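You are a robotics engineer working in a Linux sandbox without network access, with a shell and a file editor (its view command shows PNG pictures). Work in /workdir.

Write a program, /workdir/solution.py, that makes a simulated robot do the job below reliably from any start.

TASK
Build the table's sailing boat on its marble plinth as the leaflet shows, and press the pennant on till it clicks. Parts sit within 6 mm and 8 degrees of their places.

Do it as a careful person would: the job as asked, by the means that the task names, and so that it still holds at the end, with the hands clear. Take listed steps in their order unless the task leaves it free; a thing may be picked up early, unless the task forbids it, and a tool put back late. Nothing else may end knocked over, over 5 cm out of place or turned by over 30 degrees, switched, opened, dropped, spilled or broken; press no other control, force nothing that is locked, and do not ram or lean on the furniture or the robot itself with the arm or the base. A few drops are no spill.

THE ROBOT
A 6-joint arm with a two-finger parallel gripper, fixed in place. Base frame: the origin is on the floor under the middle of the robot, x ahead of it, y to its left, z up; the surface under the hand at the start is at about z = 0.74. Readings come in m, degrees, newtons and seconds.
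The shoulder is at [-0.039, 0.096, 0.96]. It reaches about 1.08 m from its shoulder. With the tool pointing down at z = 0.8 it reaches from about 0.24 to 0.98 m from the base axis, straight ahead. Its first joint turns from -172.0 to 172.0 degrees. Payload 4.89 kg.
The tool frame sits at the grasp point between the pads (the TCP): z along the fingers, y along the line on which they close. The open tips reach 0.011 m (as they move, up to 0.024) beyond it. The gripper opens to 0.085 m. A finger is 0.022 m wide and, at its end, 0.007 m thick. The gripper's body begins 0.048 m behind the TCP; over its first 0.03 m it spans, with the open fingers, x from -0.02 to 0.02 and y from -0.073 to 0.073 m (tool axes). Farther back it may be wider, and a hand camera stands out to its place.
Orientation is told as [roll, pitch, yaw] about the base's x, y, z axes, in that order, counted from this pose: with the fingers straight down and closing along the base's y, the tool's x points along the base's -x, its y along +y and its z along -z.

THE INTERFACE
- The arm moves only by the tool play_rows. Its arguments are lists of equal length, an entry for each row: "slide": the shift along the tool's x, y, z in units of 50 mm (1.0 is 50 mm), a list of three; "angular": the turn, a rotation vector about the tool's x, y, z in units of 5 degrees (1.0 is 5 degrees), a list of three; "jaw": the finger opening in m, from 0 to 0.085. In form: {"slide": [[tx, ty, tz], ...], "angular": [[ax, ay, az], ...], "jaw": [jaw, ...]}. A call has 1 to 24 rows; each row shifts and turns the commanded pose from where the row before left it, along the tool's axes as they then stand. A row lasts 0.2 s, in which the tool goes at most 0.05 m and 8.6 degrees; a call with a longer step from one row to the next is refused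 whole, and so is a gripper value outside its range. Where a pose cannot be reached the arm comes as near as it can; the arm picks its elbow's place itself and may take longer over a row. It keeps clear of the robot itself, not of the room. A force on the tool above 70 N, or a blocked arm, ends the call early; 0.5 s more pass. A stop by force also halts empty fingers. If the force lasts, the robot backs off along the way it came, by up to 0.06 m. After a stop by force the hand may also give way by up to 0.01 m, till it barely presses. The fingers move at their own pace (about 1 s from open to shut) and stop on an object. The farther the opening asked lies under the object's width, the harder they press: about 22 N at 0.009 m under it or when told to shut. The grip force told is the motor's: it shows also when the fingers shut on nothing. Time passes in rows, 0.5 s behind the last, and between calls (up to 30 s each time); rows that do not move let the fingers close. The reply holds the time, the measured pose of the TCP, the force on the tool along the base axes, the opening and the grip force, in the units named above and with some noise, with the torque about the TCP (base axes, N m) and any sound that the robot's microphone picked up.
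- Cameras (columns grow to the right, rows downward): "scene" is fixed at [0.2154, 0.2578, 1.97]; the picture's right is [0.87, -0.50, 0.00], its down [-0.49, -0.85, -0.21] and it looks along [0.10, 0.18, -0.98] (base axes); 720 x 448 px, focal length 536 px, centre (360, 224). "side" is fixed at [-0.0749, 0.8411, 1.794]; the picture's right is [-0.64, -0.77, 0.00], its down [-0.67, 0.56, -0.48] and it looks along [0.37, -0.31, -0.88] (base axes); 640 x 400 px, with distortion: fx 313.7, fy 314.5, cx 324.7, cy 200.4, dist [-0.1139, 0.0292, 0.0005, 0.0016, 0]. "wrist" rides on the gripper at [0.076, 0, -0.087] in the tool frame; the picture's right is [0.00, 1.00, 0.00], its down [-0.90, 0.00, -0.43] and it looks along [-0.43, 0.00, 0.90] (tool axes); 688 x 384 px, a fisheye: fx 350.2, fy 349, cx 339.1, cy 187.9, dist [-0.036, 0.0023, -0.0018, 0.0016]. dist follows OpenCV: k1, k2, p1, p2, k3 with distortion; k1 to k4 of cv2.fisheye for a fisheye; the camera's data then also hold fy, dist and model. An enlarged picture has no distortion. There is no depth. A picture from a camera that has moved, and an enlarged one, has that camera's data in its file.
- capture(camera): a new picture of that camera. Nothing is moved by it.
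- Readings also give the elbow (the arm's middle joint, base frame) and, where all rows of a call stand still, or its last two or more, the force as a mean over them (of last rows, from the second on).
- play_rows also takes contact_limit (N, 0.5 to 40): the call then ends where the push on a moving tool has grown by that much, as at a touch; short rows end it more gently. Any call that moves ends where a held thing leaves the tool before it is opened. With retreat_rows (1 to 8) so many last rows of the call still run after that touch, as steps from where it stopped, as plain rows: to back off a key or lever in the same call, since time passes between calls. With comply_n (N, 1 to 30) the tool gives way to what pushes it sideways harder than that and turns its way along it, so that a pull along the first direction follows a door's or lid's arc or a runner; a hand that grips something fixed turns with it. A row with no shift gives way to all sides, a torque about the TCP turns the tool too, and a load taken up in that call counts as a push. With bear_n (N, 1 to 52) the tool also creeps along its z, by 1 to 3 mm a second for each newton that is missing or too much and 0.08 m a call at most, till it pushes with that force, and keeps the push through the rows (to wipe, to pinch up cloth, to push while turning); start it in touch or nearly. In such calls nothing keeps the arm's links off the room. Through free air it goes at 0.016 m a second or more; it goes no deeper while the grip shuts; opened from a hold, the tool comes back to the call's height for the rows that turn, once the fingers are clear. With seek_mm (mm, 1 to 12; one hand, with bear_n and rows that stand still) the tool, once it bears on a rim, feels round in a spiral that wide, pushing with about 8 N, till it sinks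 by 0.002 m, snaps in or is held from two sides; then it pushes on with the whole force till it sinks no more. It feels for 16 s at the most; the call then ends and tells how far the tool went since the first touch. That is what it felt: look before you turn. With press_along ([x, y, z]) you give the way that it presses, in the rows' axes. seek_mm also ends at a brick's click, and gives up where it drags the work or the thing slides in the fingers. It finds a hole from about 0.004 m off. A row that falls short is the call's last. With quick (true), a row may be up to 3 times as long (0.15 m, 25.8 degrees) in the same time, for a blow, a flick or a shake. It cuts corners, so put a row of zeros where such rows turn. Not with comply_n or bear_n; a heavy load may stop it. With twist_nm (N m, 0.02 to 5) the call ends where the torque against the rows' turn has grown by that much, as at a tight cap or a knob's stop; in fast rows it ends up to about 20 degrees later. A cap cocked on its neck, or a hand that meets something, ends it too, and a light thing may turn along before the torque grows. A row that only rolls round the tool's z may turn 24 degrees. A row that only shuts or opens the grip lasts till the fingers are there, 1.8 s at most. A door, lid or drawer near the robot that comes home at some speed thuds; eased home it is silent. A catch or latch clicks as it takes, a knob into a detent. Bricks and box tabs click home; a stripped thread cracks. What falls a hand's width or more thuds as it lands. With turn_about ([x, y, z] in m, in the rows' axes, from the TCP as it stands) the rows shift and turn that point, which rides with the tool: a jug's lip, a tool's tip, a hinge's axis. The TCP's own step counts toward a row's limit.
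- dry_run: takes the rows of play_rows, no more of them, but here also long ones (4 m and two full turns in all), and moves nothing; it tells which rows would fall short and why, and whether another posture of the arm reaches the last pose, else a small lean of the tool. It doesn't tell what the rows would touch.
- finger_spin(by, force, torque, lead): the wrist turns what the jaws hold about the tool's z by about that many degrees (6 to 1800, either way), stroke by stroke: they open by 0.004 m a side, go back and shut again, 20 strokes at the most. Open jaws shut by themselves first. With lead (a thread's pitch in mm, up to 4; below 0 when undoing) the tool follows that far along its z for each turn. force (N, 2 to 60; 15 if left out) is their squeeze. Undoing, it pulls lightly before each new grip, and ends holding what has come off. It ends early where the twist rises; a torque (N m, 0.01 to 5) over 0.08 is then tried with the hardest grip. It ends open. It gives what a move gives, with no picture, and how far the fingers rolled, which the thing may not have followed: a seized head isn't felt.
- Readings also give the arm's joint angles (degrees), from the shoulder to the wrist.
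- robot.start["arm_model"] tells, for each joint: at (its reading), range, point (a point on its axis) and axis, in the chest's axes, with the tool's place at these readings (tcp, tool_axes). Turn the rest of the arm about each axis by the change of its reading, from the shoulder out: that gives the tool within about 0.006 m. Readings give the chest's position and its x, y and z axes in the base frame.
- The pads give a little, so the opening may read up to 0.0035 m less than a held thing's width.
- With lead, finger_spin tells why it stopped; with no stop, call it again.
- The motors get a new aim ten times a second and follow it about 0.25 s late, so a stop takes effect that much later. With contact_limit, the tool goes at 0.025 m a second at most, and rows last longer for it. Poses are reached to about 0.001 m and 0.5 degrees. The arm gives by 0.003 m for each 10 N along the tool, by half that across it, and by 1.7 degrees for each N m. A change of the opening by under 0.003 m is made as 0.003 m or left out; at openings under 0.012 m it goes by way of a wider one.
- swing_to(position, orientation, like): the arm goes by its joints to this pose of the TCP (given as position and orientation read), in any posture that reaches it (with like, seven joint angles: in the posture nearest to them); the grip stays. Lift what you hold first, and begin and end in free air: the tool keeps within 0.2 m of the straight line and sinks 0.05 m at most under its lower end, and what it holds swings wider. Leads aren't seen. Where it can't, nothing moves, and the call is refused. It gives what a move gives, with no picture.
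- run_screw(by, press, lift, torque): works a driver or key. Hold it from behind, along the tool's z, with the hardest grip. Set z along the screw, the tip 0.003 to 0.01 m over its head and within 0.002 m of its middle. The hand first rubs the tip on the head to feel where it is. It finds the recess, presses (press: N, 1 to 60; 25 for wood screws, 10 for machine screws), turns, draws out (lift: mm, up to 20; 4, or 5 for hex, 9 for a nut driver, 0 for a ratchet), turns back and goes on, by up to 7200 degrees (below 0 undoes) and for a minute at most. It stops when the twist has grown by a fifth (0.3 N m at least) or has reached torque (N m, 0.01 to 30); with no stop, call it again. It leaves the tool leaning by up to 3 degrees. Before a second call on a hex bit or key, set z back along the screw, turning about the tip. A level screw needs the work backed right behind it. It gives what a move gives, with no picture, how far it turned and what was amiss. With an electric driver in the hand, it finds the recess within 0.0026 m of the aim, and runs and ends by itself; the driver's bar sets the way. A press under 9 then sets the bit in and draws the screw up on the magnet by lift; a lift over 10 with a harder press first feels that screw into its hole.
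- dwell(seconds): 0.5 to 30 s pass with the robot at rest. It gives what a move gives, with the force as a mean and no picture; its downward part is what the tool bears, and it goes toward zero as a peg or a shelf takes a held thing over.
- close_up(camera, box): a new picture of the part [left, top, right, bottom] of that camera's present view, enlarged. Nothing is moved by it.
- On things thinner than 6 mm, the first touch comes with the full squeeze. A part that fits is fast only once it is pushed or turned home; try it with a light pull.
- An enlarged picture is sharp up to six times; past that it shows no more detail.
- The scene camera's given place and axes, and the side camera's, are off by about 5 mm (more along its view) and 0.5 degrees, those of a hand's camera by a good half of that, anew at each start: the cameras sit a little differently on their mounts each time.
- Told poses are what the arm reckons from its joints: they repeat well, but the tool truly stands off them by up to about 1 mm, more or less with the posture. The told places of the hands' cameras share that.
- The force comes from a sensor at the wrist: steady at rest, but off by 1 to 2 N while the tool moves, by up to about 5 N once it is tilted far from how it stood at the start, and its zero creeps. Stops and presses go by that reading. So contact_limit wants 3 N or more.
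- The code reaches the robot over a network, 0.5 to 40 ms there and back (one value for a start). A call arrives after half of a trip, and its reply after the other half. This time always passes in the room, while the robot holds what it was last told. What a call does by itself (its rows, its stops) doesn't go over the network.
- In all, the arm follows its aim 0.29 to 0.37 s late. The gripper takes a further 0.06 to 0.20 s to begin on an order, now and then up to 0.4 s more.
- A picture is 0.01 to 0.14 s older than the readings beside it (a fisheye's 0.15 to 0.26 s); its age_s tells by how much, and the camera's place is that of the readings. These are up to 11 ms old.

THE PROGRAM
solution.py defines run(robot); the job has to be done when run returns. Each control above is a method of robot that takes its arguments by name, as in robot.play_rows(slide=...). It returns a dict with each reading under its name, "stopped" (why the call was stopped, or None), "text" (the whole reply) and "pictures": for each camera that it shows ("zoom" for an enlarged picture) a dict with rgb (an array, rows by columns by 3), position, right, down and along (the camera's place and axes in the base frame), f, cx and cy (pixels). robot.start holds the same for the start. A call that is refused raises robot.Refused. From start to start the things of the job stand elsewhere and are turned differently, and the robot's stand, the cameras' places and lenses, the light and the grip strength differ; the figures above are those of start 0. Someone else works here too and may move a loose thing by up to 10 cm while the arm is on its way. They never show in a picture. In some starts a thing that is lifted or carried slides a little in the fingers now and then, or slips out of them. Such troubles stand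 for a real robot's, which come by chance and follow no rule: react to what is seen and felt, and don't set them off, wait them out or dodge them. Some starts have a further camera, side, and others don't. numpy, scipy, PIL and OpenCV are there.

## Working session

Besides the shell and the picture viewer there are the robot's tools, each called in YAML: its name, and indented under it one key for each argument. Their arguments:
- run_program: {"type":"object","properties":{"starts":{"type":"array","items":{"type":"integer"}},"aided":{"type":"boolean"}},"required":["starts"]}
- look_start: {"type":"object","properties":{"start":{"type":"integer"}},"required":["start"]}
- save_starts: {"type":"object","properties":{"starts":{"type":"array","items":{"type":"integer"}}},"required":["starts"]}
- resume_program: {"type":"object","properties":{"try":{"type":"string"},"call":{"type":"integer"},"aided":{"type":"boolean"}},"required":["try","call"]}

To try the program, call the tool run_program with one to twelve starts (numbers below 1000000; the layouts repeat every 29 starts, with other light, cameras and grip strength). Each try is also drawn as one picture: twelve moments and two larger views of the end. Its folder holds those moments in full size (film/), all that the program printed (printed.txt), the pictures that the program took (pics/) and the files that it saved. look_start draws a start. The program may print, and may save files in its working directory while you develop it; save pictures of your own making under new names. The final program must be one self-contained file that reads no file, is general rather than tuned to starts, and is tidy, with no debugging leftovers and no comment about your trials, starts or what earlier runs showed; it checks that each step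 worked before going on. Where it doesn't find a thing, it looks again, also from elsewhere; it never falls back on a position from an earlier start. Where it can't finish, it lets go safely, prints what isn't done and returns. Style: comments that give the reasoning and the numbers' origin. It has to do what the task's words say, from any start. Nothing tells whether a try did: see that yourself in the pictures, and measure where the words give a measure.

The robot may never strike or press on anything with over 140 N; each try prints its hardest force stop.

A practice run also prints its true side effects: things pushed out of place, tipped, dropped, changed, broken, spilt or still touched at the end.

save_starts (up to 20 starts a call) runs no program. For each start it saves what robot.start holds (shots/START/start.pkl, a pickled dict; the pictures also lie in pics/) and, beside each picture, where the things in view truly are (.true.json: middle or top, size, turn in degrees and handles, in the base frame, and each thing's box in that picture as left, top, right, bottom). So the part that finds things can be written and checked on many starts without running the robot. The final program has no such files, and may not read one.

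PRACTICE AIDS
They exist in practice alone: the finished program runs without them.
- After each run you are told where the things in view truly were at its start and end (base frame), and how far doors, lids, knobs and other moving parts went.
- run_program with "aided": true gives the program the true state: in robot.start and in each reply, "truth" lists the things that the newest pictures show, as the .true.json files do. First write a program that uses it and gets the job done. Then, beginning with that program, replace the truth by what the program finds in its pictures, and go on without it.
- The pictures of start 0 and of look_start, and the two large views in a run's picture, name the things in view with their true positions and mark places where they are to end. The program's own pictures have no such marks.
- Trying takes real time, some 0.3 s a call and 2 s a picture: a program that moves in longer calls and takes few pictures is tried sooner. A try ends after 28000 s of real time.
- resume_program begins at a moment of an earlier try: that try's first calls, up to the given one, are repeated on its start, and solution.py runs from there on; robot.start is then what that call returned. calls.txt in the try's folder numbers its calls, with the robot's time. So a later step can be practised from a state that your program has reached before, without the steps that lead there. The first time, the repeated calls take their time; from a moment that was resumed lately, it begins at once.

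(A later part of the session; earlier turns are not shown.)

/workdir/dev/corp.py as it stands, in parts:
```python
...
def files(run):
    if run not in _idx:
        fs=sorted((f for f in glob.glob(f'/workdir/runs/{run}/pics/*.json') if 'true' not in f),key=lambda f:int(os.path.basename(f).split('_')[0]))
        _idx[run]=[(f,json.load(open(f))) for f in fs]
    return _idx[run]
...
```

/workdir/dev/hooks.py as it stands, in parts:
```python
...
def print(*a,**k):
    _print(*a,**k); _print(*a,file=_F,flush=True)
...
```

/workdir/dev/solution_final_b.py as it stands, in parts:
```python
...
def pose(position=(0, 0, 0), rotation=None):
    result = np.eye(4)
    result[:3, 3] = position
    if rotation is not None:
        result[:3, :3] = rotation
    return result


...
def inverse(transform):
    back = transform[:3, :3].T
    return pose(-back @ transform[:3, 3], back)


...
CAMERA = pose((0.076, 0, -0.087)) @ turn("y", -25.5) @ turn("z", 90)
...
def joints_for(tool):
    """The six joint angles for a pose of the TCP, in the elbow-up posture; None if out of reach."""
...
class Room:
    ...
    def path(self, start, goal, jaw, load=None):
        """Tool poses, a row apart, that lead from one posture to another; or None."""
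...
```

run_program:
  starts: [56,114,85,49,50,51,52,53,54,55,57,149]

```text
start 56: the program ran to its end; ended at 902 s after 580 calls; force stops 0; side effects: none; picture: runs/056_start56/film.png
truly, at the start (base frame, m): boat hull middle [0.676, -0.578, 0.771], turned -146.0 degrees; blue cabin middle [0.415, -0.852, 0.75], turned -155.0 degrees; red lifebuoy middle [0.54, -0.271, 0.745], turned 51.0 degrees; steering wheel middle [0.454, -0.337, 0.748], turned -133.0 degrees; boat rudder middle [0.323, -0.481, 0.746], turned -11.0 degrees; blue mizzen sail middle [0.586, -0.368, 0.816], turned -134.0 degrees; orange jib sail middle [0.2, -0.732, 0.83], turned -100.0 degrees; white main sail middle [0.65, -0.403, 0.846], turned -134.0 degrees; red pennant middle [0.125, -0.753, 0.781], turned -100.0 degrees; sail block middle [0.631, -0.372, 0.755], turned -134.0 degrees
truly, at the end (base frame, m): boat hull middle [0.42, -0.577, 0.801], turned -135.0 degrees; blue cabin middle [0.425, -0.571, 0.826], turned -136.0 degrees; red lifebuoy middle [0.371, -0.626, 0.822], turned 134.0 degrees; steering wheel middle [0.47, -0.527, 0.825], turned -135.0 degrees; boat rudder middle [0.537, -0.461, 0.81], turned -135.0 degrees; blue mizzen sail middle [0.514, -0.484, 0.861], turned -135.0 degrees; orange jib sail middle [0.363, -0.633, 0.876], turned -135.0 degrees; white main sail middle [0.445, -0.552, 0.892], turned -135.0 degrees; red pennant middle [0.427, -0.571, 0.991], turned -135.0 degrees; fittings block middle [0.166, -0.717, 0.76], turned -100.0 degrees
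Trying again, as the grip failed at the lifebuoy.
The boat is built, and its pennant has clicked.

start 114: the program ran to its end; ended at 844 s after 550 calls; force stops 0; side effects: none; picture: runs/056_start114/film.png
truly, at the start (base frame, m): boat hull middle [0.676, -0.578, 0.771], turned -146.0 degrees; blue cabin middle [0.415, -0.852, 0.75], turned -155.0 degrees; red lifebuoy middle [0.54, -0.271, 0.745], turned 51.0 degrees; steering wheel middle [0.454, -0.337, 0.748], turned -133.0 degrees; boat rudder middle [0.323, -0.481, 0.746], turned -11.0 degrees; blue mizzen sail middle [0.586, -0.368, 0.816], turned -134.0 degrees; orange jib sail middle [0.2, -0.732, 0.83], turned -100.0 degrees; white main sail middle [0.65, -0.403, 0.846], turned -134.0 degrees; red pennant middle [0.125, -0.753, 0.781], turned -100.0 degrees; fittings block middle [0.167, -0.717, 0.76], turned -100.0 degrees
truly, at the end (base frame, m): boat hull middle [0.42, -0.576, 0.801], turned -135.0 degrees; blue cabin middle [0.426, -0.571, 0.826], turned -135.0 degrees; red lifebuoy middle [0.371, -0.625, 0.822], turned 45.0 degrees; steering wheel middle [0.471, -0.526, 0.825], turned -135.0 degrees; boat rudder middle [0.537, -0.461, 0.81], turned -135.0 degrees; blue mizzen sail middle [0.514, -0.484, 0.861], turned -135.0 degrees; orange jib sail middle [0.363, -0.633, 0.876], turned -135.0 degrees; white main sail middle [0.445, -0.552, 0.892], turned -135.0 degrees; red pennant middle [0.426, -0.57, 0.991], turned -136.0 degrees; fittings block middle [0.167, -0.717, 0.76], turned -100.0 degrees
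The boat is built, and its pennant has clicked.

start 85: the program ran to its end; ended at 918 s after 595 calls; force stops 0; side effects: none; picture: runs/056_start85/film.png
truly, at the start (base frame, m): boat hull middle [0.676, -0.578, 0.771], turned -146.0 degrees; blue cabin middle [0.415, -0.852, 0.75], turned -155.0 degrees; red lifebuoy middle [0.54, -0.271, 0.745], turned 51.0 degrees; steering wheel middle [0.454, -0.337, 0.748], turned -133.0 degrees; boat rudder middle [0.323, -0.481, 0.746], turned -11.0 degrees; blue mizzen sail middle [0.586, -0.368, 0.816], turned -134.0 degrees; orange jib sail middle [0.2, -0.732, 0.83], turned -100.0 degrees; white main sail middle [0.65, -0.403, 0.846], turned -134.0 degrees; red pennant middle [0.125, -0.753, 0.781], turned -100.0 degrees; marble plinth middle [0.428, -0.569, 0.763], turned -135.0 degrees; sail block middle [0.631, -0.372, 0.755], turned -134.0 degrees
truly, at the end (base frame, m): boat hull middle [0.42, -0.577, 0.801], turned -135.0 degrees; blue cabin middle [0.426, -0.572, 0.826], turned -135.0 degrees; red lifebuoy middle [0.371, -0.625, 0.822], turned -135.0 degrees; steering wheel middle [0.47, -0.527, 0.825], turned -135.0 degrees; boat rudder middle [0.537, -0.461, 0.81], turned -135.0 degrees; blue mizzen sail middle [0.513, -0.484, 0.861], turned -135.0 degrees; orange jib sail middle [0.364, -0.634, 0.876], turned -135.0 degrees; white main sail middle [0.446, -0.553, 0.892], turned -135.0 degrees; red pennant middle [0.428, -0.572, 0.991], turned -135.0 degrees; fittings block middle [0.167, -0.717, 0.76], turned -100.0 degrees
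Trying again, as a pose is out of reach.
Trying again, as a pose is out of reach.
The boat is built, and its pennant has clicked.

start 49: the program ran to its end; ended at 749 s after 469 calls; force stops 0; side effects: none; picture: runs/056_start49/film.png
truly, at the start (base frame, m): boat hull middle [0.47, 0.541, 0.771], turned -46.0 degrees; blue cabin middle [0.383, 0.289, 0.75], turned 104.0 degrees; red lifebuoy middle [0.316, 0.847, 0.745], turned -151.0 degrees; steering wheel middle [0.025, 0.681, 0.748], turned 100.0 degrees; boat rudder middle [0.644, 0.366, 0.761], turned -80.0 degrees; blue mizzen sail middle [0.187, 0.626, 0.816], turned -45.0 degrees; orange jib sail middle [0.6, 0.221, 0.83], turned -40.0 degrees; white main sail middle [0.222, 0.69, 0.846], turned -45.0 degrees; red pennant middle [0.581, 0.145, 0.781], turned -40.0 degrees; sail block middle [0.191, 0.672, 0.755], turned -45.0 degrees
truly, at the end (base frame, m): boat hull middle [0.4, 0.456, 0.801], turned -45.0 degrees; blue cabin middle [0.395, 0.461, 0.826], turned -45.0 degrees; red lifebuoy middle [0.449, 0.407, 0.822], turned -135.0 degrees; steering wheel middle [0.35, 0.506, 0.825], turned -45.0 degrees; boat rudder middle [0.283, 0.571, 0.81], turned -45.0 degrees; blue mizzen sail middle [0.306, 0.549, 0.861], turned -45.0 degrees; orange jib sail middle [0.456, 0.398, 0.876], turned -45.0 degrees; white main sail middle [0.375, 0.48, 0.892], turned -45.0 degrees; red pennant middle [0.393, 0.462, 0.991], turned -45.0 degrees
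The boat is built, and its pennant has clicked.

start 50: the program ran to its end; ended at 959 s after 591 calls; force stops 0; side effects: none; picture: runs/056_start50/film.png
truly, at the start (base frame, m): boat hull middle [0.538, 0.63, 0.771], turned 141.0 degrees; blue cabin middle [0.723, 0.4, 0.75], turned 111.0 degrees; red lifebuoy middle [0.014, 0.803, 0.745], turned 145.0 degrees; steering wheel middle [0.233, 0.931, 0.748], turned 28.0 degrees; boat rudder middle [0.656, 0.131, 0.746], turned 48.0 degrees; blue mizzen sail middle [0.115, 0.655, 0.816], turned -42.0 degrees; orange jib sail middle [0.537, 0.321, 0.83], turned -39.0 degrees; white main sail middle [0.147, 0.72, 0.846], turned -42.0 degrees; red pennant middle [0.519, 0.245, 0.781], turned -39.0 degrees; sail block middle [0.117, 0.701, 0.755], turned -42.0 degrees; marble plinth middle [0.392, 0.534, 0.763], turned -45.0 degrees
truly, at the end (base frame, m): boat hull middle [0.399, 0.527, 0.801], turned -45.0 degrees; blue cabin middle [0.394, 0.532, 0.826], turned -45.0 degrees; red lifebuoy middle [0.448, 0.478, 0.822], turned 45.0 degrees; steering wheel middle [0.349, 0.577, 0.825], turned -45.0 degrees; boat rudder middle [0.284, 0.644, 0.81], turned -45.0 degrees; blue mizzen sail middle [0.306, 0.62, 0.861], turned -45.0 degrees; orange jib sail middle [0.456, 0.469, 0.876], turned -45.0 degrees; white main sail middle [0.375, 0.552, 0.892], turned -45.0 degrees; red pennant middle [0.394, 0.534, 0.991], turned -46.0 degrees
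Trying again, as the lifebuoy was not as it had been seen.
Trying again, as the rudder has slipped out of the fingers.
The boat is built, and its pennant has clicked.

start 51: the program ran to its end; ended at 942 s after 597 calls; force stops 0; side effects: none; picture: runs/056_start51/film.png
truly, at the start (base frame, m): boat hull middle [0.507, 0.586, 0.771], turned 139.0 degrees; blue cabin middle [0.688, 0.008, 0.75], turned -74.0 degrees; red lifebuoy middle [0.163, 0.627, 0.745], turned -33.0 degrees; steering wheel middle [0.424, 0.339, 0.748], turned -6.0 degrees; boat rudder middle [0.862, 0.287, 0.746], turned -117.0 degrees; blue mizzen sail middle [0.309, 0.466, 0.816], turned -35.0 degrees; orange jib sail middle [0.711, 0.227, 0.83], turned -39.0 degrees; white main sail middle [0.333, 0.535, 0.846], turned -35.0 degrees; red pennant middle [0.693, 0.152, 0.781], turned -39.0 degrees; marble plinth middle [0.534, 0.392, 0.763], turned -45.0 degrees; fittings block middle [0.682, 0.206, 0.76], turned -39.0 degrees; sail block middle [0.305, 0.511, 0.755], turned -35.0 degrees
truly, at the end (base frame, m): boat hull middle [0.541, 0.385, 0.801], turned -45.0 degrees; blue cabin middle [0.536, 0.39, 0.826], turned -45.0 degrees; red lifebuoy middle [0.591, 0.337, 0.822], turned -44.0 degrees; steering wheel middle [0.491, 0.435, 0.825], turned -45.0 degrees; boat rudder middle [0.425, 0.501, 0.81], turned -45.0 degrees; blue mizzen sail middle [0.448, 0.478, 0.861], turned -45.0 degrees; orange jib sail middle [0.598, 0.328, 0.876], turned -45.0 degrees; white main sail middle [0.517, 0.41, 0.892], turned -45.0 degrees; red pennant middle [0.536, 0.392, 0.991], turned -45.0 degrees
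Trying again, as the grip failed at the rudder.
The boat is built, and its pennant has clicked.

start 52: the program ran to its end; ended at 888 s after 533 calls; force stops 0; side effects: none; picture: runs/056_start52/film.png
truly, at the start (base frame, m): boat hull middle [0.647, 0.591, 0.771], turned 136.0 degrees; blue cabin middle [0.679, 0.092, 0.75], turned 165.0 degrees; red lifebuoy middle [0.277, 0.822, 0.745], turned -71.0 degrees; steering wheel middle [0.125, 0.499, 0.748], turned -110.0 degrees; boat rudder middle [0.598, 0.401, 0.746], turned 72.0 degrees; blue mizzen sail middle [0.237, 0.651, 0.816], turned -47.0 degrees; orange jib sail middle [0.582, 0.255, 0.83], turned -22.0 degrees; white main sail middle [0.274, 0.713, 0.846], turned -47.0 degrees; red pennant middle [0.587, 0.178, 0.781], turned -22.0 degrees; marble plinth middle [0.428, 0.499, 0.763], turned -45.0 degrees; sail block middle [0.243, 0.696, 0.755], turned -47.0 degrees
truly, at the end (base frame, m): boat hull middle [0.434, 0.491, 0.801], turned -45.0 degrees; blue cabin middle [0.43, 0.497, 0.826], turned -45.0 degrees; red lifebuoy middle [0.482, 0.442, 0.822], turned -135.0 degrees; steering wheel middle [0.384, 0.541, 0.825], turned -45.0 degrees; boat rudder middle [0.318, 0.607, 0.81], turned -45.0 degrees; blue mizzen sail middle [0.341, 0.584, 0.861], turned -45.0 degrees; orange jib sail middle [0.491, 0.434, 0.876], turned -45.0 degrees; white main sail middle [0.411, 0.517, 0.892], turned -45.0 degrees; red pennant middle [0.43, 0.499, 0.991], turned -46.0 degrees
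The boat is built, and its pennant has clicked.

start 53: the program ran to its end; ended at 844 s after 519 calls; force stops 0; side effects: none; picture: runs/056_start53/film.png
truly, at the start (base frame, m): boat hull middle [0.624, 0.457, 0.771], turned -43.0 degrees; blue cabin middle [0.692, 0.02, 0.75], turned -174.0 degrees; red lifebuoy middle [0.139, 0.752, 0.745], turned 60.0 degrees; steering wheel middle [0.42, 0.51, 0.748], turned 74.0 degrees; boat rudder middle [0.628, 0.6, 0.746], turned 67.0 degrees; blue mizzen sail middle [0.322, 0.579, 0.816], turned -12.0 degrees; orange jib sail middle [0.786, 0.181, 0.83], turned -60.0 degrees; white main sail middle [0.317, 0.652, 0.846], turned -12.0 degrees; red pennant middle [0.742, 0.116, 0.781], turned -60.0 degrees; sail block middle [0.301, 0.62, 0.755], turned -12.0 degrees
truly, at the end (base frame, m): boat hull middle [0.541, 0.385, 0.801], turned -45.0 degrees; blue cabin middle [0.536, 0.39, 0.826], turned -45.0 degrees; red lifebuoy middle [0.59, 0.337, 0.822], turned 45.0 degrees; steering wheel middle [0.491, 0.435, 0.825], turned -45.0 degrees; boat rudder middle [0.425, 0.501, 0.81], turned -45.0 degrees; blue mizzen sail middle [0.448, 0.478, 0.861], turned -45.0 degrees; orange jib sail middle [0.598, 0.328, 0.876], turned -45.0 degrees; white main sail middle [0.517, 0.41, 0.892], turned -45.0 degrees; red pennant middle [0.536, 0.392, 0.991], turned -45.0 degrees
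The boat is built, and its pennant has clicked.

start 54: the program ran to its end; ended at 1075 s after 673 calls; force stops 0; side effects: none; picture: runs/056_start54/film.png
truly, at the start (base frame, m): boat hull middle [0.541, 0.532, 0.771], turned -43.0 degrees; blue cabin middle [0.37, 0.242, 0.75], turned -5.0 degrees; red lifebuoy middle [0.245, 0.805, 0.745], turned -86.0 degrees; steering wheel middle [0.015, 0.711, 0.748], turned 36.0 degrees; boat rudder middle [0.836, 0.256, 0.746], turned -144.0 degrees; blue mizzen sail middle [0.231, 0.553, 0.816], turned -46.0 degrees; orange jib sail middle [0.663, 0.251, 0.83], turned -43.0 degrees; white main sail middle [0.268, 0.616, 0.846], turned -46.0 degrees; red pennant middle [0.64, 0.176, 0.781], turned -43.0 degrees; fittings block middle [0.632, 0.231, 0.76], turned -43.0 degrees; marble plinth middle [0.428, 0.428, 0.763], turned -45.0 degrees
truly, at the end (base frame, m): boat hull middle [0.435, 0.421, 0.801], turned -45.0 degrees; blue cabin middle [0.43, 0.426, 0.826], turned -45.0 degrees; red lifebuoy middle [0.484, 0.372, 0.822], turned 135.0 degrees; steering wheel middle [0.385, 0.471, 0.825], turned -45.0 degrees; boat rudder middle [0.319, 0.537, 0.81], turned -45.0 degrees; blue mizzen sail middle [0.342, 0.514, 0.861], turned -45.0 degrees; orange jib sail middle [0.492, 0.364, 0.876], turned -45.0 degrees; white main sail middle [0.41, 0.445, 0.892], turned -45.0 degrees; red pennant middle [0.429, 0.427, 0.991], turned -45.0 degrees
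Trying again, as the hull has slipped out of the fingers.
Trying again, as the lifebuoy has slipped out of the fingers.
Trying again, as the wheel needs another hold.
Trying again, as the wheel needs another hold.
Trying again, as the rudder has slipped out of the fingers.
The boat is built, and its pennant has clicked.

start 55: the program ran to its end; ended at 1083 s after 674 calls; force stops 0; side effects: none; picture: runs/056_start55/film.png
truly, at the start (base frame, m): boat hull middle [0.461, 0.758, 0.771], turned -46.0 degrees; blue cabin middle [0.495, 0.208, 0.75], turned -4.0 degrees; red lifebuoy middle [0.108, 0.829, 0.745], turned 116.0 degrees; steering wheel middle [0.292, 0.935, 0.748], turned -85.0 degrees; boat rudder middle [0.705, 0.523, 0.746], turned 65.0 degrees; blue mizzen sail middle [0.271, 0.622, 0.816], turned -48.0 degrees; orange jib sail middle [0.735, 0.358, 0.83], turned -13.0 degrees; white main sail middle [0.309, 0.684, 0.846], turned -48.0 degrees; red pennant middle [0.753, 0.283, 0.781], turned -13.0 degrees; fittings block middle [0.719, 0.326, 0.76], turned -13.0 degrees; marble plinth middle [0.499, 0.499, 0.763], turned -45.0 degrees
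truly, at the end (base frame, m): boat hull middle [0.505, 0.492, 0.801], turned -45.0 degrees; blue cabin middle [0.5, 0.496, 0.826], turned -45.0 degrees; red lifebuoy middle [0.556, 0.441, 0.822], turned -45.0 degrees; steering wheel middle [0.455, 0.541, 0.825], turned -45.0 degrees; boat rudder middle [0.389, 0.608, 0.81], turned -45.0 degrees; blue mizzen sail middle [0.412, 0.584, 0.861], turned -45.0 degrees; orange jib sail middle [0.562, 0.434, 0.876], turned -45.0 degrees; white main sail middle [0.481, 0.516, 0.892], turned -45.0 degrees; red pennant middle [0.499, 0.498, 0.991], turned -42.0 degrees
Trying again, as the cabin has slipped out of the fingers.
Trying again, as the cabin has slipped out of the fingers.
The boat is built, and its pennant has clicked.

start 57: the program ran to its end; ended at 830 s after 505 calls; force stops 0; side effects: none; picture: runs/056_start57/film.png
truly, at the start (base frame, m): boat hull middle [0.748, 0.167, 0.771], turned 92.0 degrees; blue cabin middle [0.48, -0.256, 0.75], turned 52.0 degrees; red lifebuoy middle [0.674, 0.588, 0.745], turned -34.0 degrees; steering wheel middle [0.489, 0.159, 0.748], turned -127.0 degrees; boat rudder middle [0.724, -0.057, 0.746], turned 3.0 degrees; blue mizzen sail middle [0.582, 0.376, 0.816], turned -77.0 degrees; orange jib sail middle [0.649, -0.211, 0.83], turned -98.0 degrees; white main sail middle [0.646, 0.411, 0.846], turned -77.0 degrees; red pennant middle [0.575, -0.235, 0.781], turned -98.0 degrees; fittings block middle [0.615, -0.198, 0.76], turned -98.0 degrees; marble plinth middle [0.605, 0.1, 0.763], turned -90.0 degrees
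truly, at the end (base frame, m): boat hull middle [0.605, 0.091, 0.801], turned -90.0 degrees; blue cabin middle [0.605, 0.098, 0.826], turned -90.0 degrees; red lifebuoy middle [0.606, 0.02, 0.822], turned 0.0 degrees; steering wheel middle [0.604, 0.161, 0.825], turned -90.0 degrees; boat rudder middle [0.605, 0.255, 0.81], turned -90.0 degrees; blue mizzen sail middle [0.605, 0.222, 0.861], turned -90.0 degrees; orange jib sail middle [0.604, 0.01, 0.876], turned -90.0 degrees; white main sail middle [0.604, 0.125, 0.892], turned -90.0 degrees; red pennant middle [0.603, 0.099, 0.991], turned -89.0 degrees
Trying again, as the hull has slipped out of the fingers.
The boat is built, and its pennant has clicked.

start 149: the program ran to its end; ended at 1049 s after 657 calls; force stops 0; side effects: none; picture: runs/056_start149/film.png
truly, at the start (base frame, m): boat hull middle [0.464, 0.728, 0.771], turned -55.0 degrees; blue cabin middle [0.865, 0.27, 0.75], turned -171.0 degrees; red lifebuoy middle [0.06, 0.758, 0.745], turned -61.0 degrees; steering wheel middle [0.343, 0.504, 0.748], turned 60.0 degrees; boat rudder middle [0.748, 0.149, 0.746], turned 147.0 degrees; blue mizzen sail middle [0.221, 0.542, 0.816], turned -43.0 degrees; orange jib sail middle [0.689, 0.358, 0.83], turned -49.0 degrees; white main sail middle [0.254, 0.607, 0.846], turned -43.0 degrees; red pennant middle [0.659, 0.287, 0.781], turned -49.0 degrees; sail block middle [0.223, 0.588, 0.755], turned -43.0 degrees
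truly, at the end (base frame, m): boat hull middle [0.47, 0.527, 0.801], turned -45.0 degrees; blue cabin middle [0.465, 0.532, 0.826], turned -45.0 degrees; red lifebuoy middle [0.519, 0.478, 0.822], turned -46.0 degrees; steering wheel middle [0.42, 0.577, 0.825], turned -45.0 degrees; boat rudder middle [0.354, 0.643, 0.81], turned -45.0 degrees; blue mizzen sail middle [0.377, 0.62, 0.861], turned -45.0 degrees; orange jib sail middle [0.527, 0.47, 0.876], turned -45.0 degrees; white main sail middle [0.445, 0.551, 0.892], turned -45.0 degrees; red pennant middle [0.464, 0.533, 0.991], turned -46.0 degrees
Trying again, as the cabin has slipped out of the fingers.
Trying again, as the rudder has slipped out of the fingers.
Trying again, as no hold suited the rudder as it lay.
The boat is built, and its pennant has clicked.
```

```bash
cd /workdir; ls runs/056_start85; cat runs/056_start85/printed.txt | cut -c1-200; grep -c . runs/056_start85/calls.txt; awk '{print $4}' runs/056_start85/calls.txt | sort | uniq -c; ls runs/056_start85/film; ls runs/056_start85/pics | wc -l; cat runs/056_start85/pics/$(ls runs/056_start85/pics | grep json | tail -1) | head -c 600
```

```text
calls.txt
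film
film.png
pics
printed.txt
solution.py
Trying again, as a pose is out of reach.
Trying again, as a pose is out of reach.
The boat is built, and its pennant has clicked.
595
     15 capture
     69 close_up
    115 dwell
    396 play_rows
00_0s.png
01_42s.png
02_100s.png
03_158s.png
04_216s.png
05_293s.png
06_385s.png
07_485s.png
08_594s.png
09_706s.png
10_800s.png
11_918s.png
174
{"position": [0.3079, -0.5411, 1.1351], "right": [0.2611, 0.9653, -0.0029], "down": [0.7338, -0.1966, 0.6503], "along": [0.6271, -0.1719, -0.7597], "f": 1884.8, "cx": 338.0, "cy": 392.3, "age_s": 0.201}
```

View /workdir/runs/056_start85/film.png

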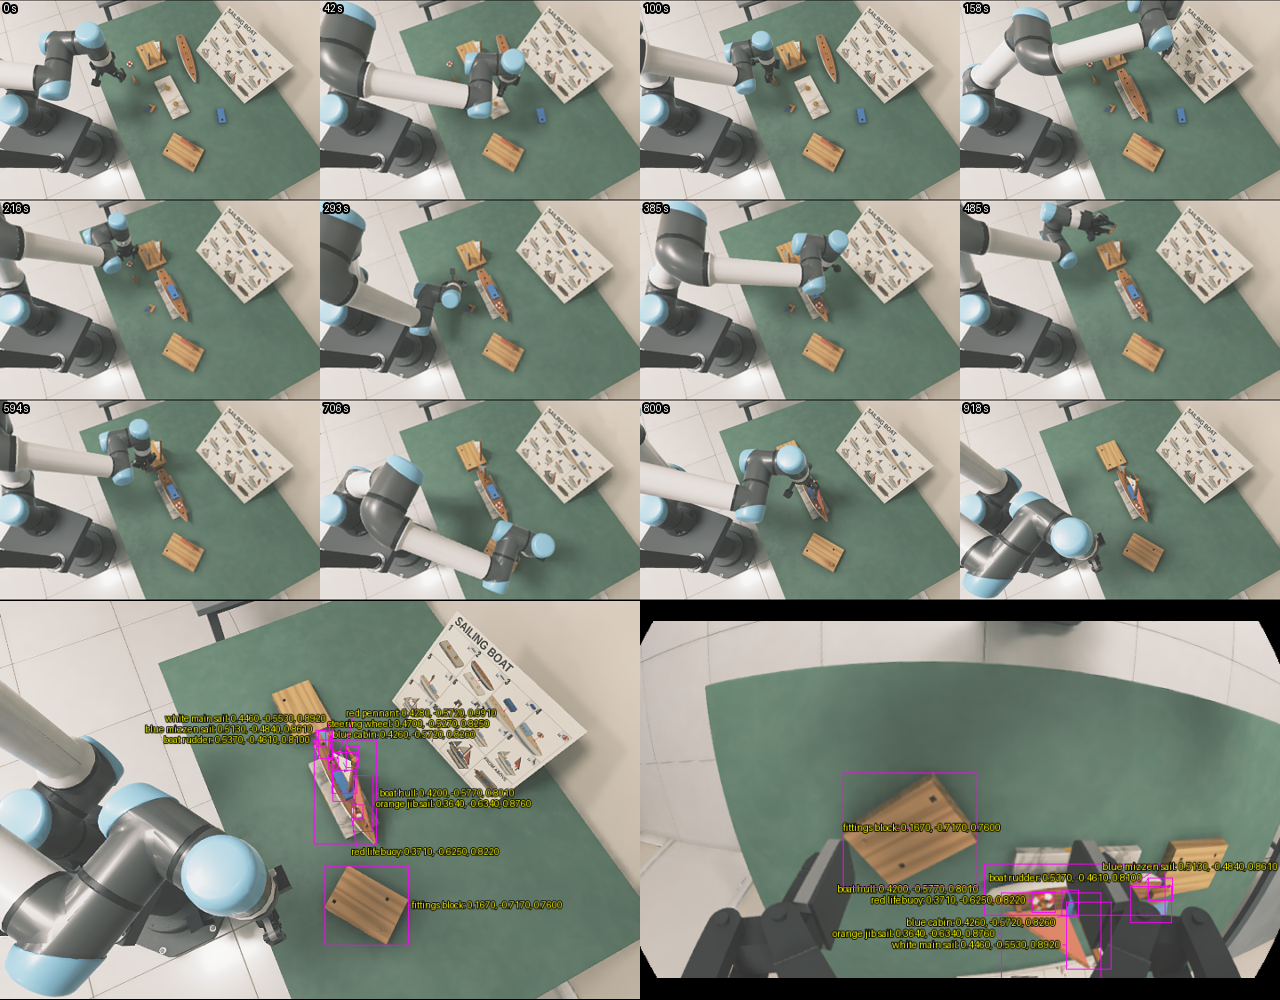

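```bash
cd /workdir/dev; cat > /tmp/j.py <<'E'
from corp import *
run=sys.argv[1]
calls=[l.split() for l in open(f'/workdir/runs/{run}/calls.txt') if l[0].isdigit()]
pc=[c for c in calls if c[-1] in('capture','close_up')]
fs=[(f,d) for f,d in files(run) if not os.path.basename(f).startswith('000')]
for c,(f,d) in zip(pc,fs):
    if d['position'][2]>1.7: print(c[0],c[1],os.path.basename(f),'scene'); continue
    cam=pose(d['position'],np.array([d['right'],d['down'],d['along']]).T); t=cam@inverse(CAMERA)
    j=joints_for(t); print(c[0],c[1],os.path.basename(f),t[:3,3],None if j is None else j.round())
E
PYTHONPATH=.:$PYTHONPATH python /tmp/j.py 056_start85
```

```text
3 3.9 003_scene.json scene
6 16.6 007_zoom.json [ 0.093 -0.7    1.072] [-98.  27.  66.  94.  90. -83.]
9 21.6 011_zoom.json [ 0.536 -0.292  1.046] [-46.   2. 108. 125.  90.  -0.]
12 25.4 014_zoom.json [ 0.403 -0.512  0.965] [-69.  19.  94. 113.  90.   6.]
15 27.9 018_zoom.json [ 0.408 -0.476  0.92 ] [-66.  15. 113. 142.  92.   9.]
18 31.4 021_zoom.json [ 0.429 -0.565  0.946] [-64.  34.  73.  97. 101. -48.]
21 36.2 025_zoom.json [ 0.432 -0.661  0.92 ] [ -72.   49.   51.   85.   85. -163.]
25 46.1 030_zoom.json [ 0.435 -0.566  0.946] [-73.  24.  94. 126.  77. 123.]
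28 71.5 034_zoom.json [ 0.634 -0.488  1.042] [-51.  36.  57.  93.  90.  10.]
31 78.9 038_zoom.json [ 0.418 -0.824  0.829] [-74.  60.  51. 125.  94.  15.]
34 87.7 042_zoom.json [ 0.54  -0.266  0.828] [-43.  22. 114. 136.  90.  17.]
37 93.8 046_zoom.json [ 0.327 -0.476  0.829] [-75.  22. 114. 136.  90.  30.]
40 99.1 050_zoom.json [ 0.451 -0.332  0.831] [-56.  18. 120. 138.  90.  20.]
41 99.8 051_scene.json scene
45 109.6 056_zoom.json [ 0.678 -0.579  0.832] [-52.  58.  48. 106.  90. -86.]
62 129.7 076_zoom.json [ 0.525 -0.636  0.858] [ -64.   48.   64.  112.   90. -108.]
76 151.5 092_zoom.json [ 0.393 -0.434  1.011] [-66.   3. 112. 130.  93.   9.]
79 156.6 096_zoom.json [ 0.565 -0.605  1.012] [-57.  54.  29.  71. 100. 139.]
80 157.6 097_scene.json scene
83 167.0 101_zoom.json [ 0.412 -0.842  0.807] [-76.  65.  41. 116.  88. -11.]
100 187.0 120_zoom.json [ 0.441 -0.595  0.856] [-70.  34.  93. 136.  86. -24.]
113 204.5 134_zoom.json [ 0.4   -0.564  0.905] [-76.  25. 100. 132.  77. -60.]
114 204.9 135_scene.json scene
118 213.9 139_zoom.json [ 0.541 -0.27   0.816] [-43.  24. 114. 139.  90. 101.]
136 238.9 159_zoom.json [ 0.373 -0.545  0.867] [ -73.   27.   98.  126.   90. -102.]
150 259.5 175_zoom.json [ 0.346 -0.619  0.9  ] [-81.  28.  95. 129.  77. -66.]
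151 259.6 176_scene.json scene
155 278.6 181_zoom.json [ 0.406 -0.366  0.807] [-81.  22. 128. 137.  52.  71.]
172 301.6 199_zoom.json [ 0.65  -0.313  0.856] [-45.  39. 123. 213.  76.  18.]
187 326.9 216_zoom.json [ 0.664 -0.297  0.859] [-34.  38.  80. 108. 101. 133.]
188 327.0 217_scene.json scene
193 341.1 222_zoom.json [ 0.653 -0.287  0.849] [ -30.   36.   88.  119.  112. -163.]
210 364.8 241_zoom.json [ 0.454 -0.483  0.881] [ -61.   37.   77.   92.   96. -105.]
225 387.6 257_zoom.json [ 0.483 -0.55   0.905] [ -65.   40.   69.   94.   87. -170.]
226 387.8 258_scene.json scene
231 400.3 263_zoom.json [ 0.327 -0.498  0.814] [-75.  26. 112. 137.  90.  26.]
248 422.3 281_zoom.json [ 0.33  -0.432  0.793] [-73.  22. 122. 145.  90. -73.]
261 437.2 295_zoom.json [ 0.262 -0.438  0.825] [ -88.   16.  123.  132.   77. -119.]
262 437.4 296_scene.json scene
267 449.3 301_zoom.json [ 0.338 -0.418  0.802] [-57.  33. 104. 112. 122. 130.]
286 478.1 321_zoom.json [ 0.312 -0.43   0.839] [ -61.   34.  139.  217.  121. -170.]
289 484.8 325_zoom.json [ 0.629 -0.369  0.999] [-37.  26. 116. 199. 110. -78.]
290 484.9 326_zoom.json scene
293 489.9 329_zoom.json [ 0.366 -0.364  0.812] [ -48.   38.  139.  214.  128. -159.]
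294 490.1 330_scene.json scene
297 492.8 333_zoom.json [ 0.367 -0.364  0.811] [ -48.   38.  139.  213.  129. -158.]
305 510.6 341_zoom.json [ 0.315 -0.4    0.829] [-74.  14. 126. 141.  90.  16.]
306 511.4 342_scene.json scene
310 517.0 346_zoom.json [ 0.313 -0.362  0.807] [-64.  26. 148. 206. 106.  22.]
328 542.5 365_zoom.json [ 0.301 -0.344  0.809] [ -54.   41.  148.  229.  125. -164.]
343 562.9 380_zoom.json [ 0.3   -0.384  0.841] [-78.   8. 140. 162.  86. -17.]
344 563.0 381_scene.json scene
348 570.7 385_zoom.json [ 0.339 -0.407  0.84 ] [-66.  18. 117. 129. 101. 114.]
365 594.7 403_zoom.json [ 0.494 -0.395  0.874] [ -56.   22.  105.  127.   90. -100.]
380 617.4 418_zoom.json [ 0.51  -0.454  0.888] [-62.  23. 106. 139.  79. -45.]
381 617.5 419_scene.json scene
385 625.4 423_zoom.json [ 0.548 -0.398  0.931] [-59.  21.  99. 121.  71. -89.]
402 645.8 440_zoom.json [ 0.463 -0.464  0.961] [ -70.   19.   97.  112.   70. -100.]
417 669.6 456_zoom.json [ 0.506 -0.458  0.941] [-56.  20. 103. 137.  95.  18.]
418 669.8 457_scene.json scene
421 675.2 460_zoom.json [ 0.399 -0.564  0.905] [-76.  25. 100. 132.  77. -59.]
424 678.9 463_zoom.json [ 0.345 -0.617  0.901] [-82.  28.  95. 129.  76. -66.]
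428 687.7 467_zoom.json [ 0.195 -0.769  0.85 ] [ -90.   51.   58.  101.   89. -170.]
446 709.2 486_zoom.json [ 0.356 -0.682  0.877] [ -80.   42.   70.  106.   82. -125.]
461 731.7 501_zoom.json [ 0.323 -0.622  0.972] [-84.  23.  91. 119.  76. -68.]
462 731.8 502_scene.json scene
465 736.4 505_zoom.json [ 0.412 -0.514  0.943] [-67.  17. 106. 138.  92.   8.]
469 745.1 509_zoom.json [ 0.62  -0.432  0.989] [-48.  30.  74. 104.  92. -93.]
487 767.3 527_zoom.json [ 0.461 -0.588  1.036] [ -67.   30.   67.   97.   90. -111.]
509 799.9 550_zoom.json [ 0.382 -0.535  1.017] [-77.  13.  97. 118.  77. -61.]
510 800.0 551_scene.json scene
514 806.9 555_zoom.json [ 0.122 -0.768  0.846] [-96.  46.  69. 115.  89.   5.]
531 827.0 572_zoom.json [ 0.417 -0.632  1.031] [-71.  32.  65.  98.  92.  65.]
545 846.8 587_zoom.json [ 0.455 -0.579  1.071] [-63.  35.  52.  77. 101. 133.]
566 878.4 608_zoom.json [ 0.564 -0.605  1.011] [-57.  53.  29.  72. 100. 139.]
570 887.1 612_zoom.json [ 0.244 -0.519  0.968] [-98.   6. 117. 127.  60. -82.]
573 891.2 616_zoom.json [ 0.412 -0.513  0.944] [-67.  17. 107. 138.  92.   8.]
576 895.4 619_zoom.json [ 0.313 -0.609  0.94 ] [-84.  23.  96. 124.  76. -69.]
579 900.3 622_zoom.json [ 0.46  -0.465  0.944] [-60.  16. 107. 138.  94.  14.]
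582 903.3 625_zoom.json [ 0.532 -0.436  0.889] [-53.  24. 105. 143.  96.  22.]
585 905.6 628_zoom.json [ 0.508 -0.457  0.943] [-56.  19. 103. 136.  95.  19.]
588 910.8 631_zoom.json [ 0.324 -0.621  0.974] [-84.  23.  90. 118.  76. -68.]
591 913.2 634_zoom.json [ 0.382 -0.537  1.021] [-77.  13.  96. 116.  77. -61.]
594 915.6 637_zoom.json [ 0.401 -0.566  1.071] [-76.  16.  85. 109.  77. -60.]
```

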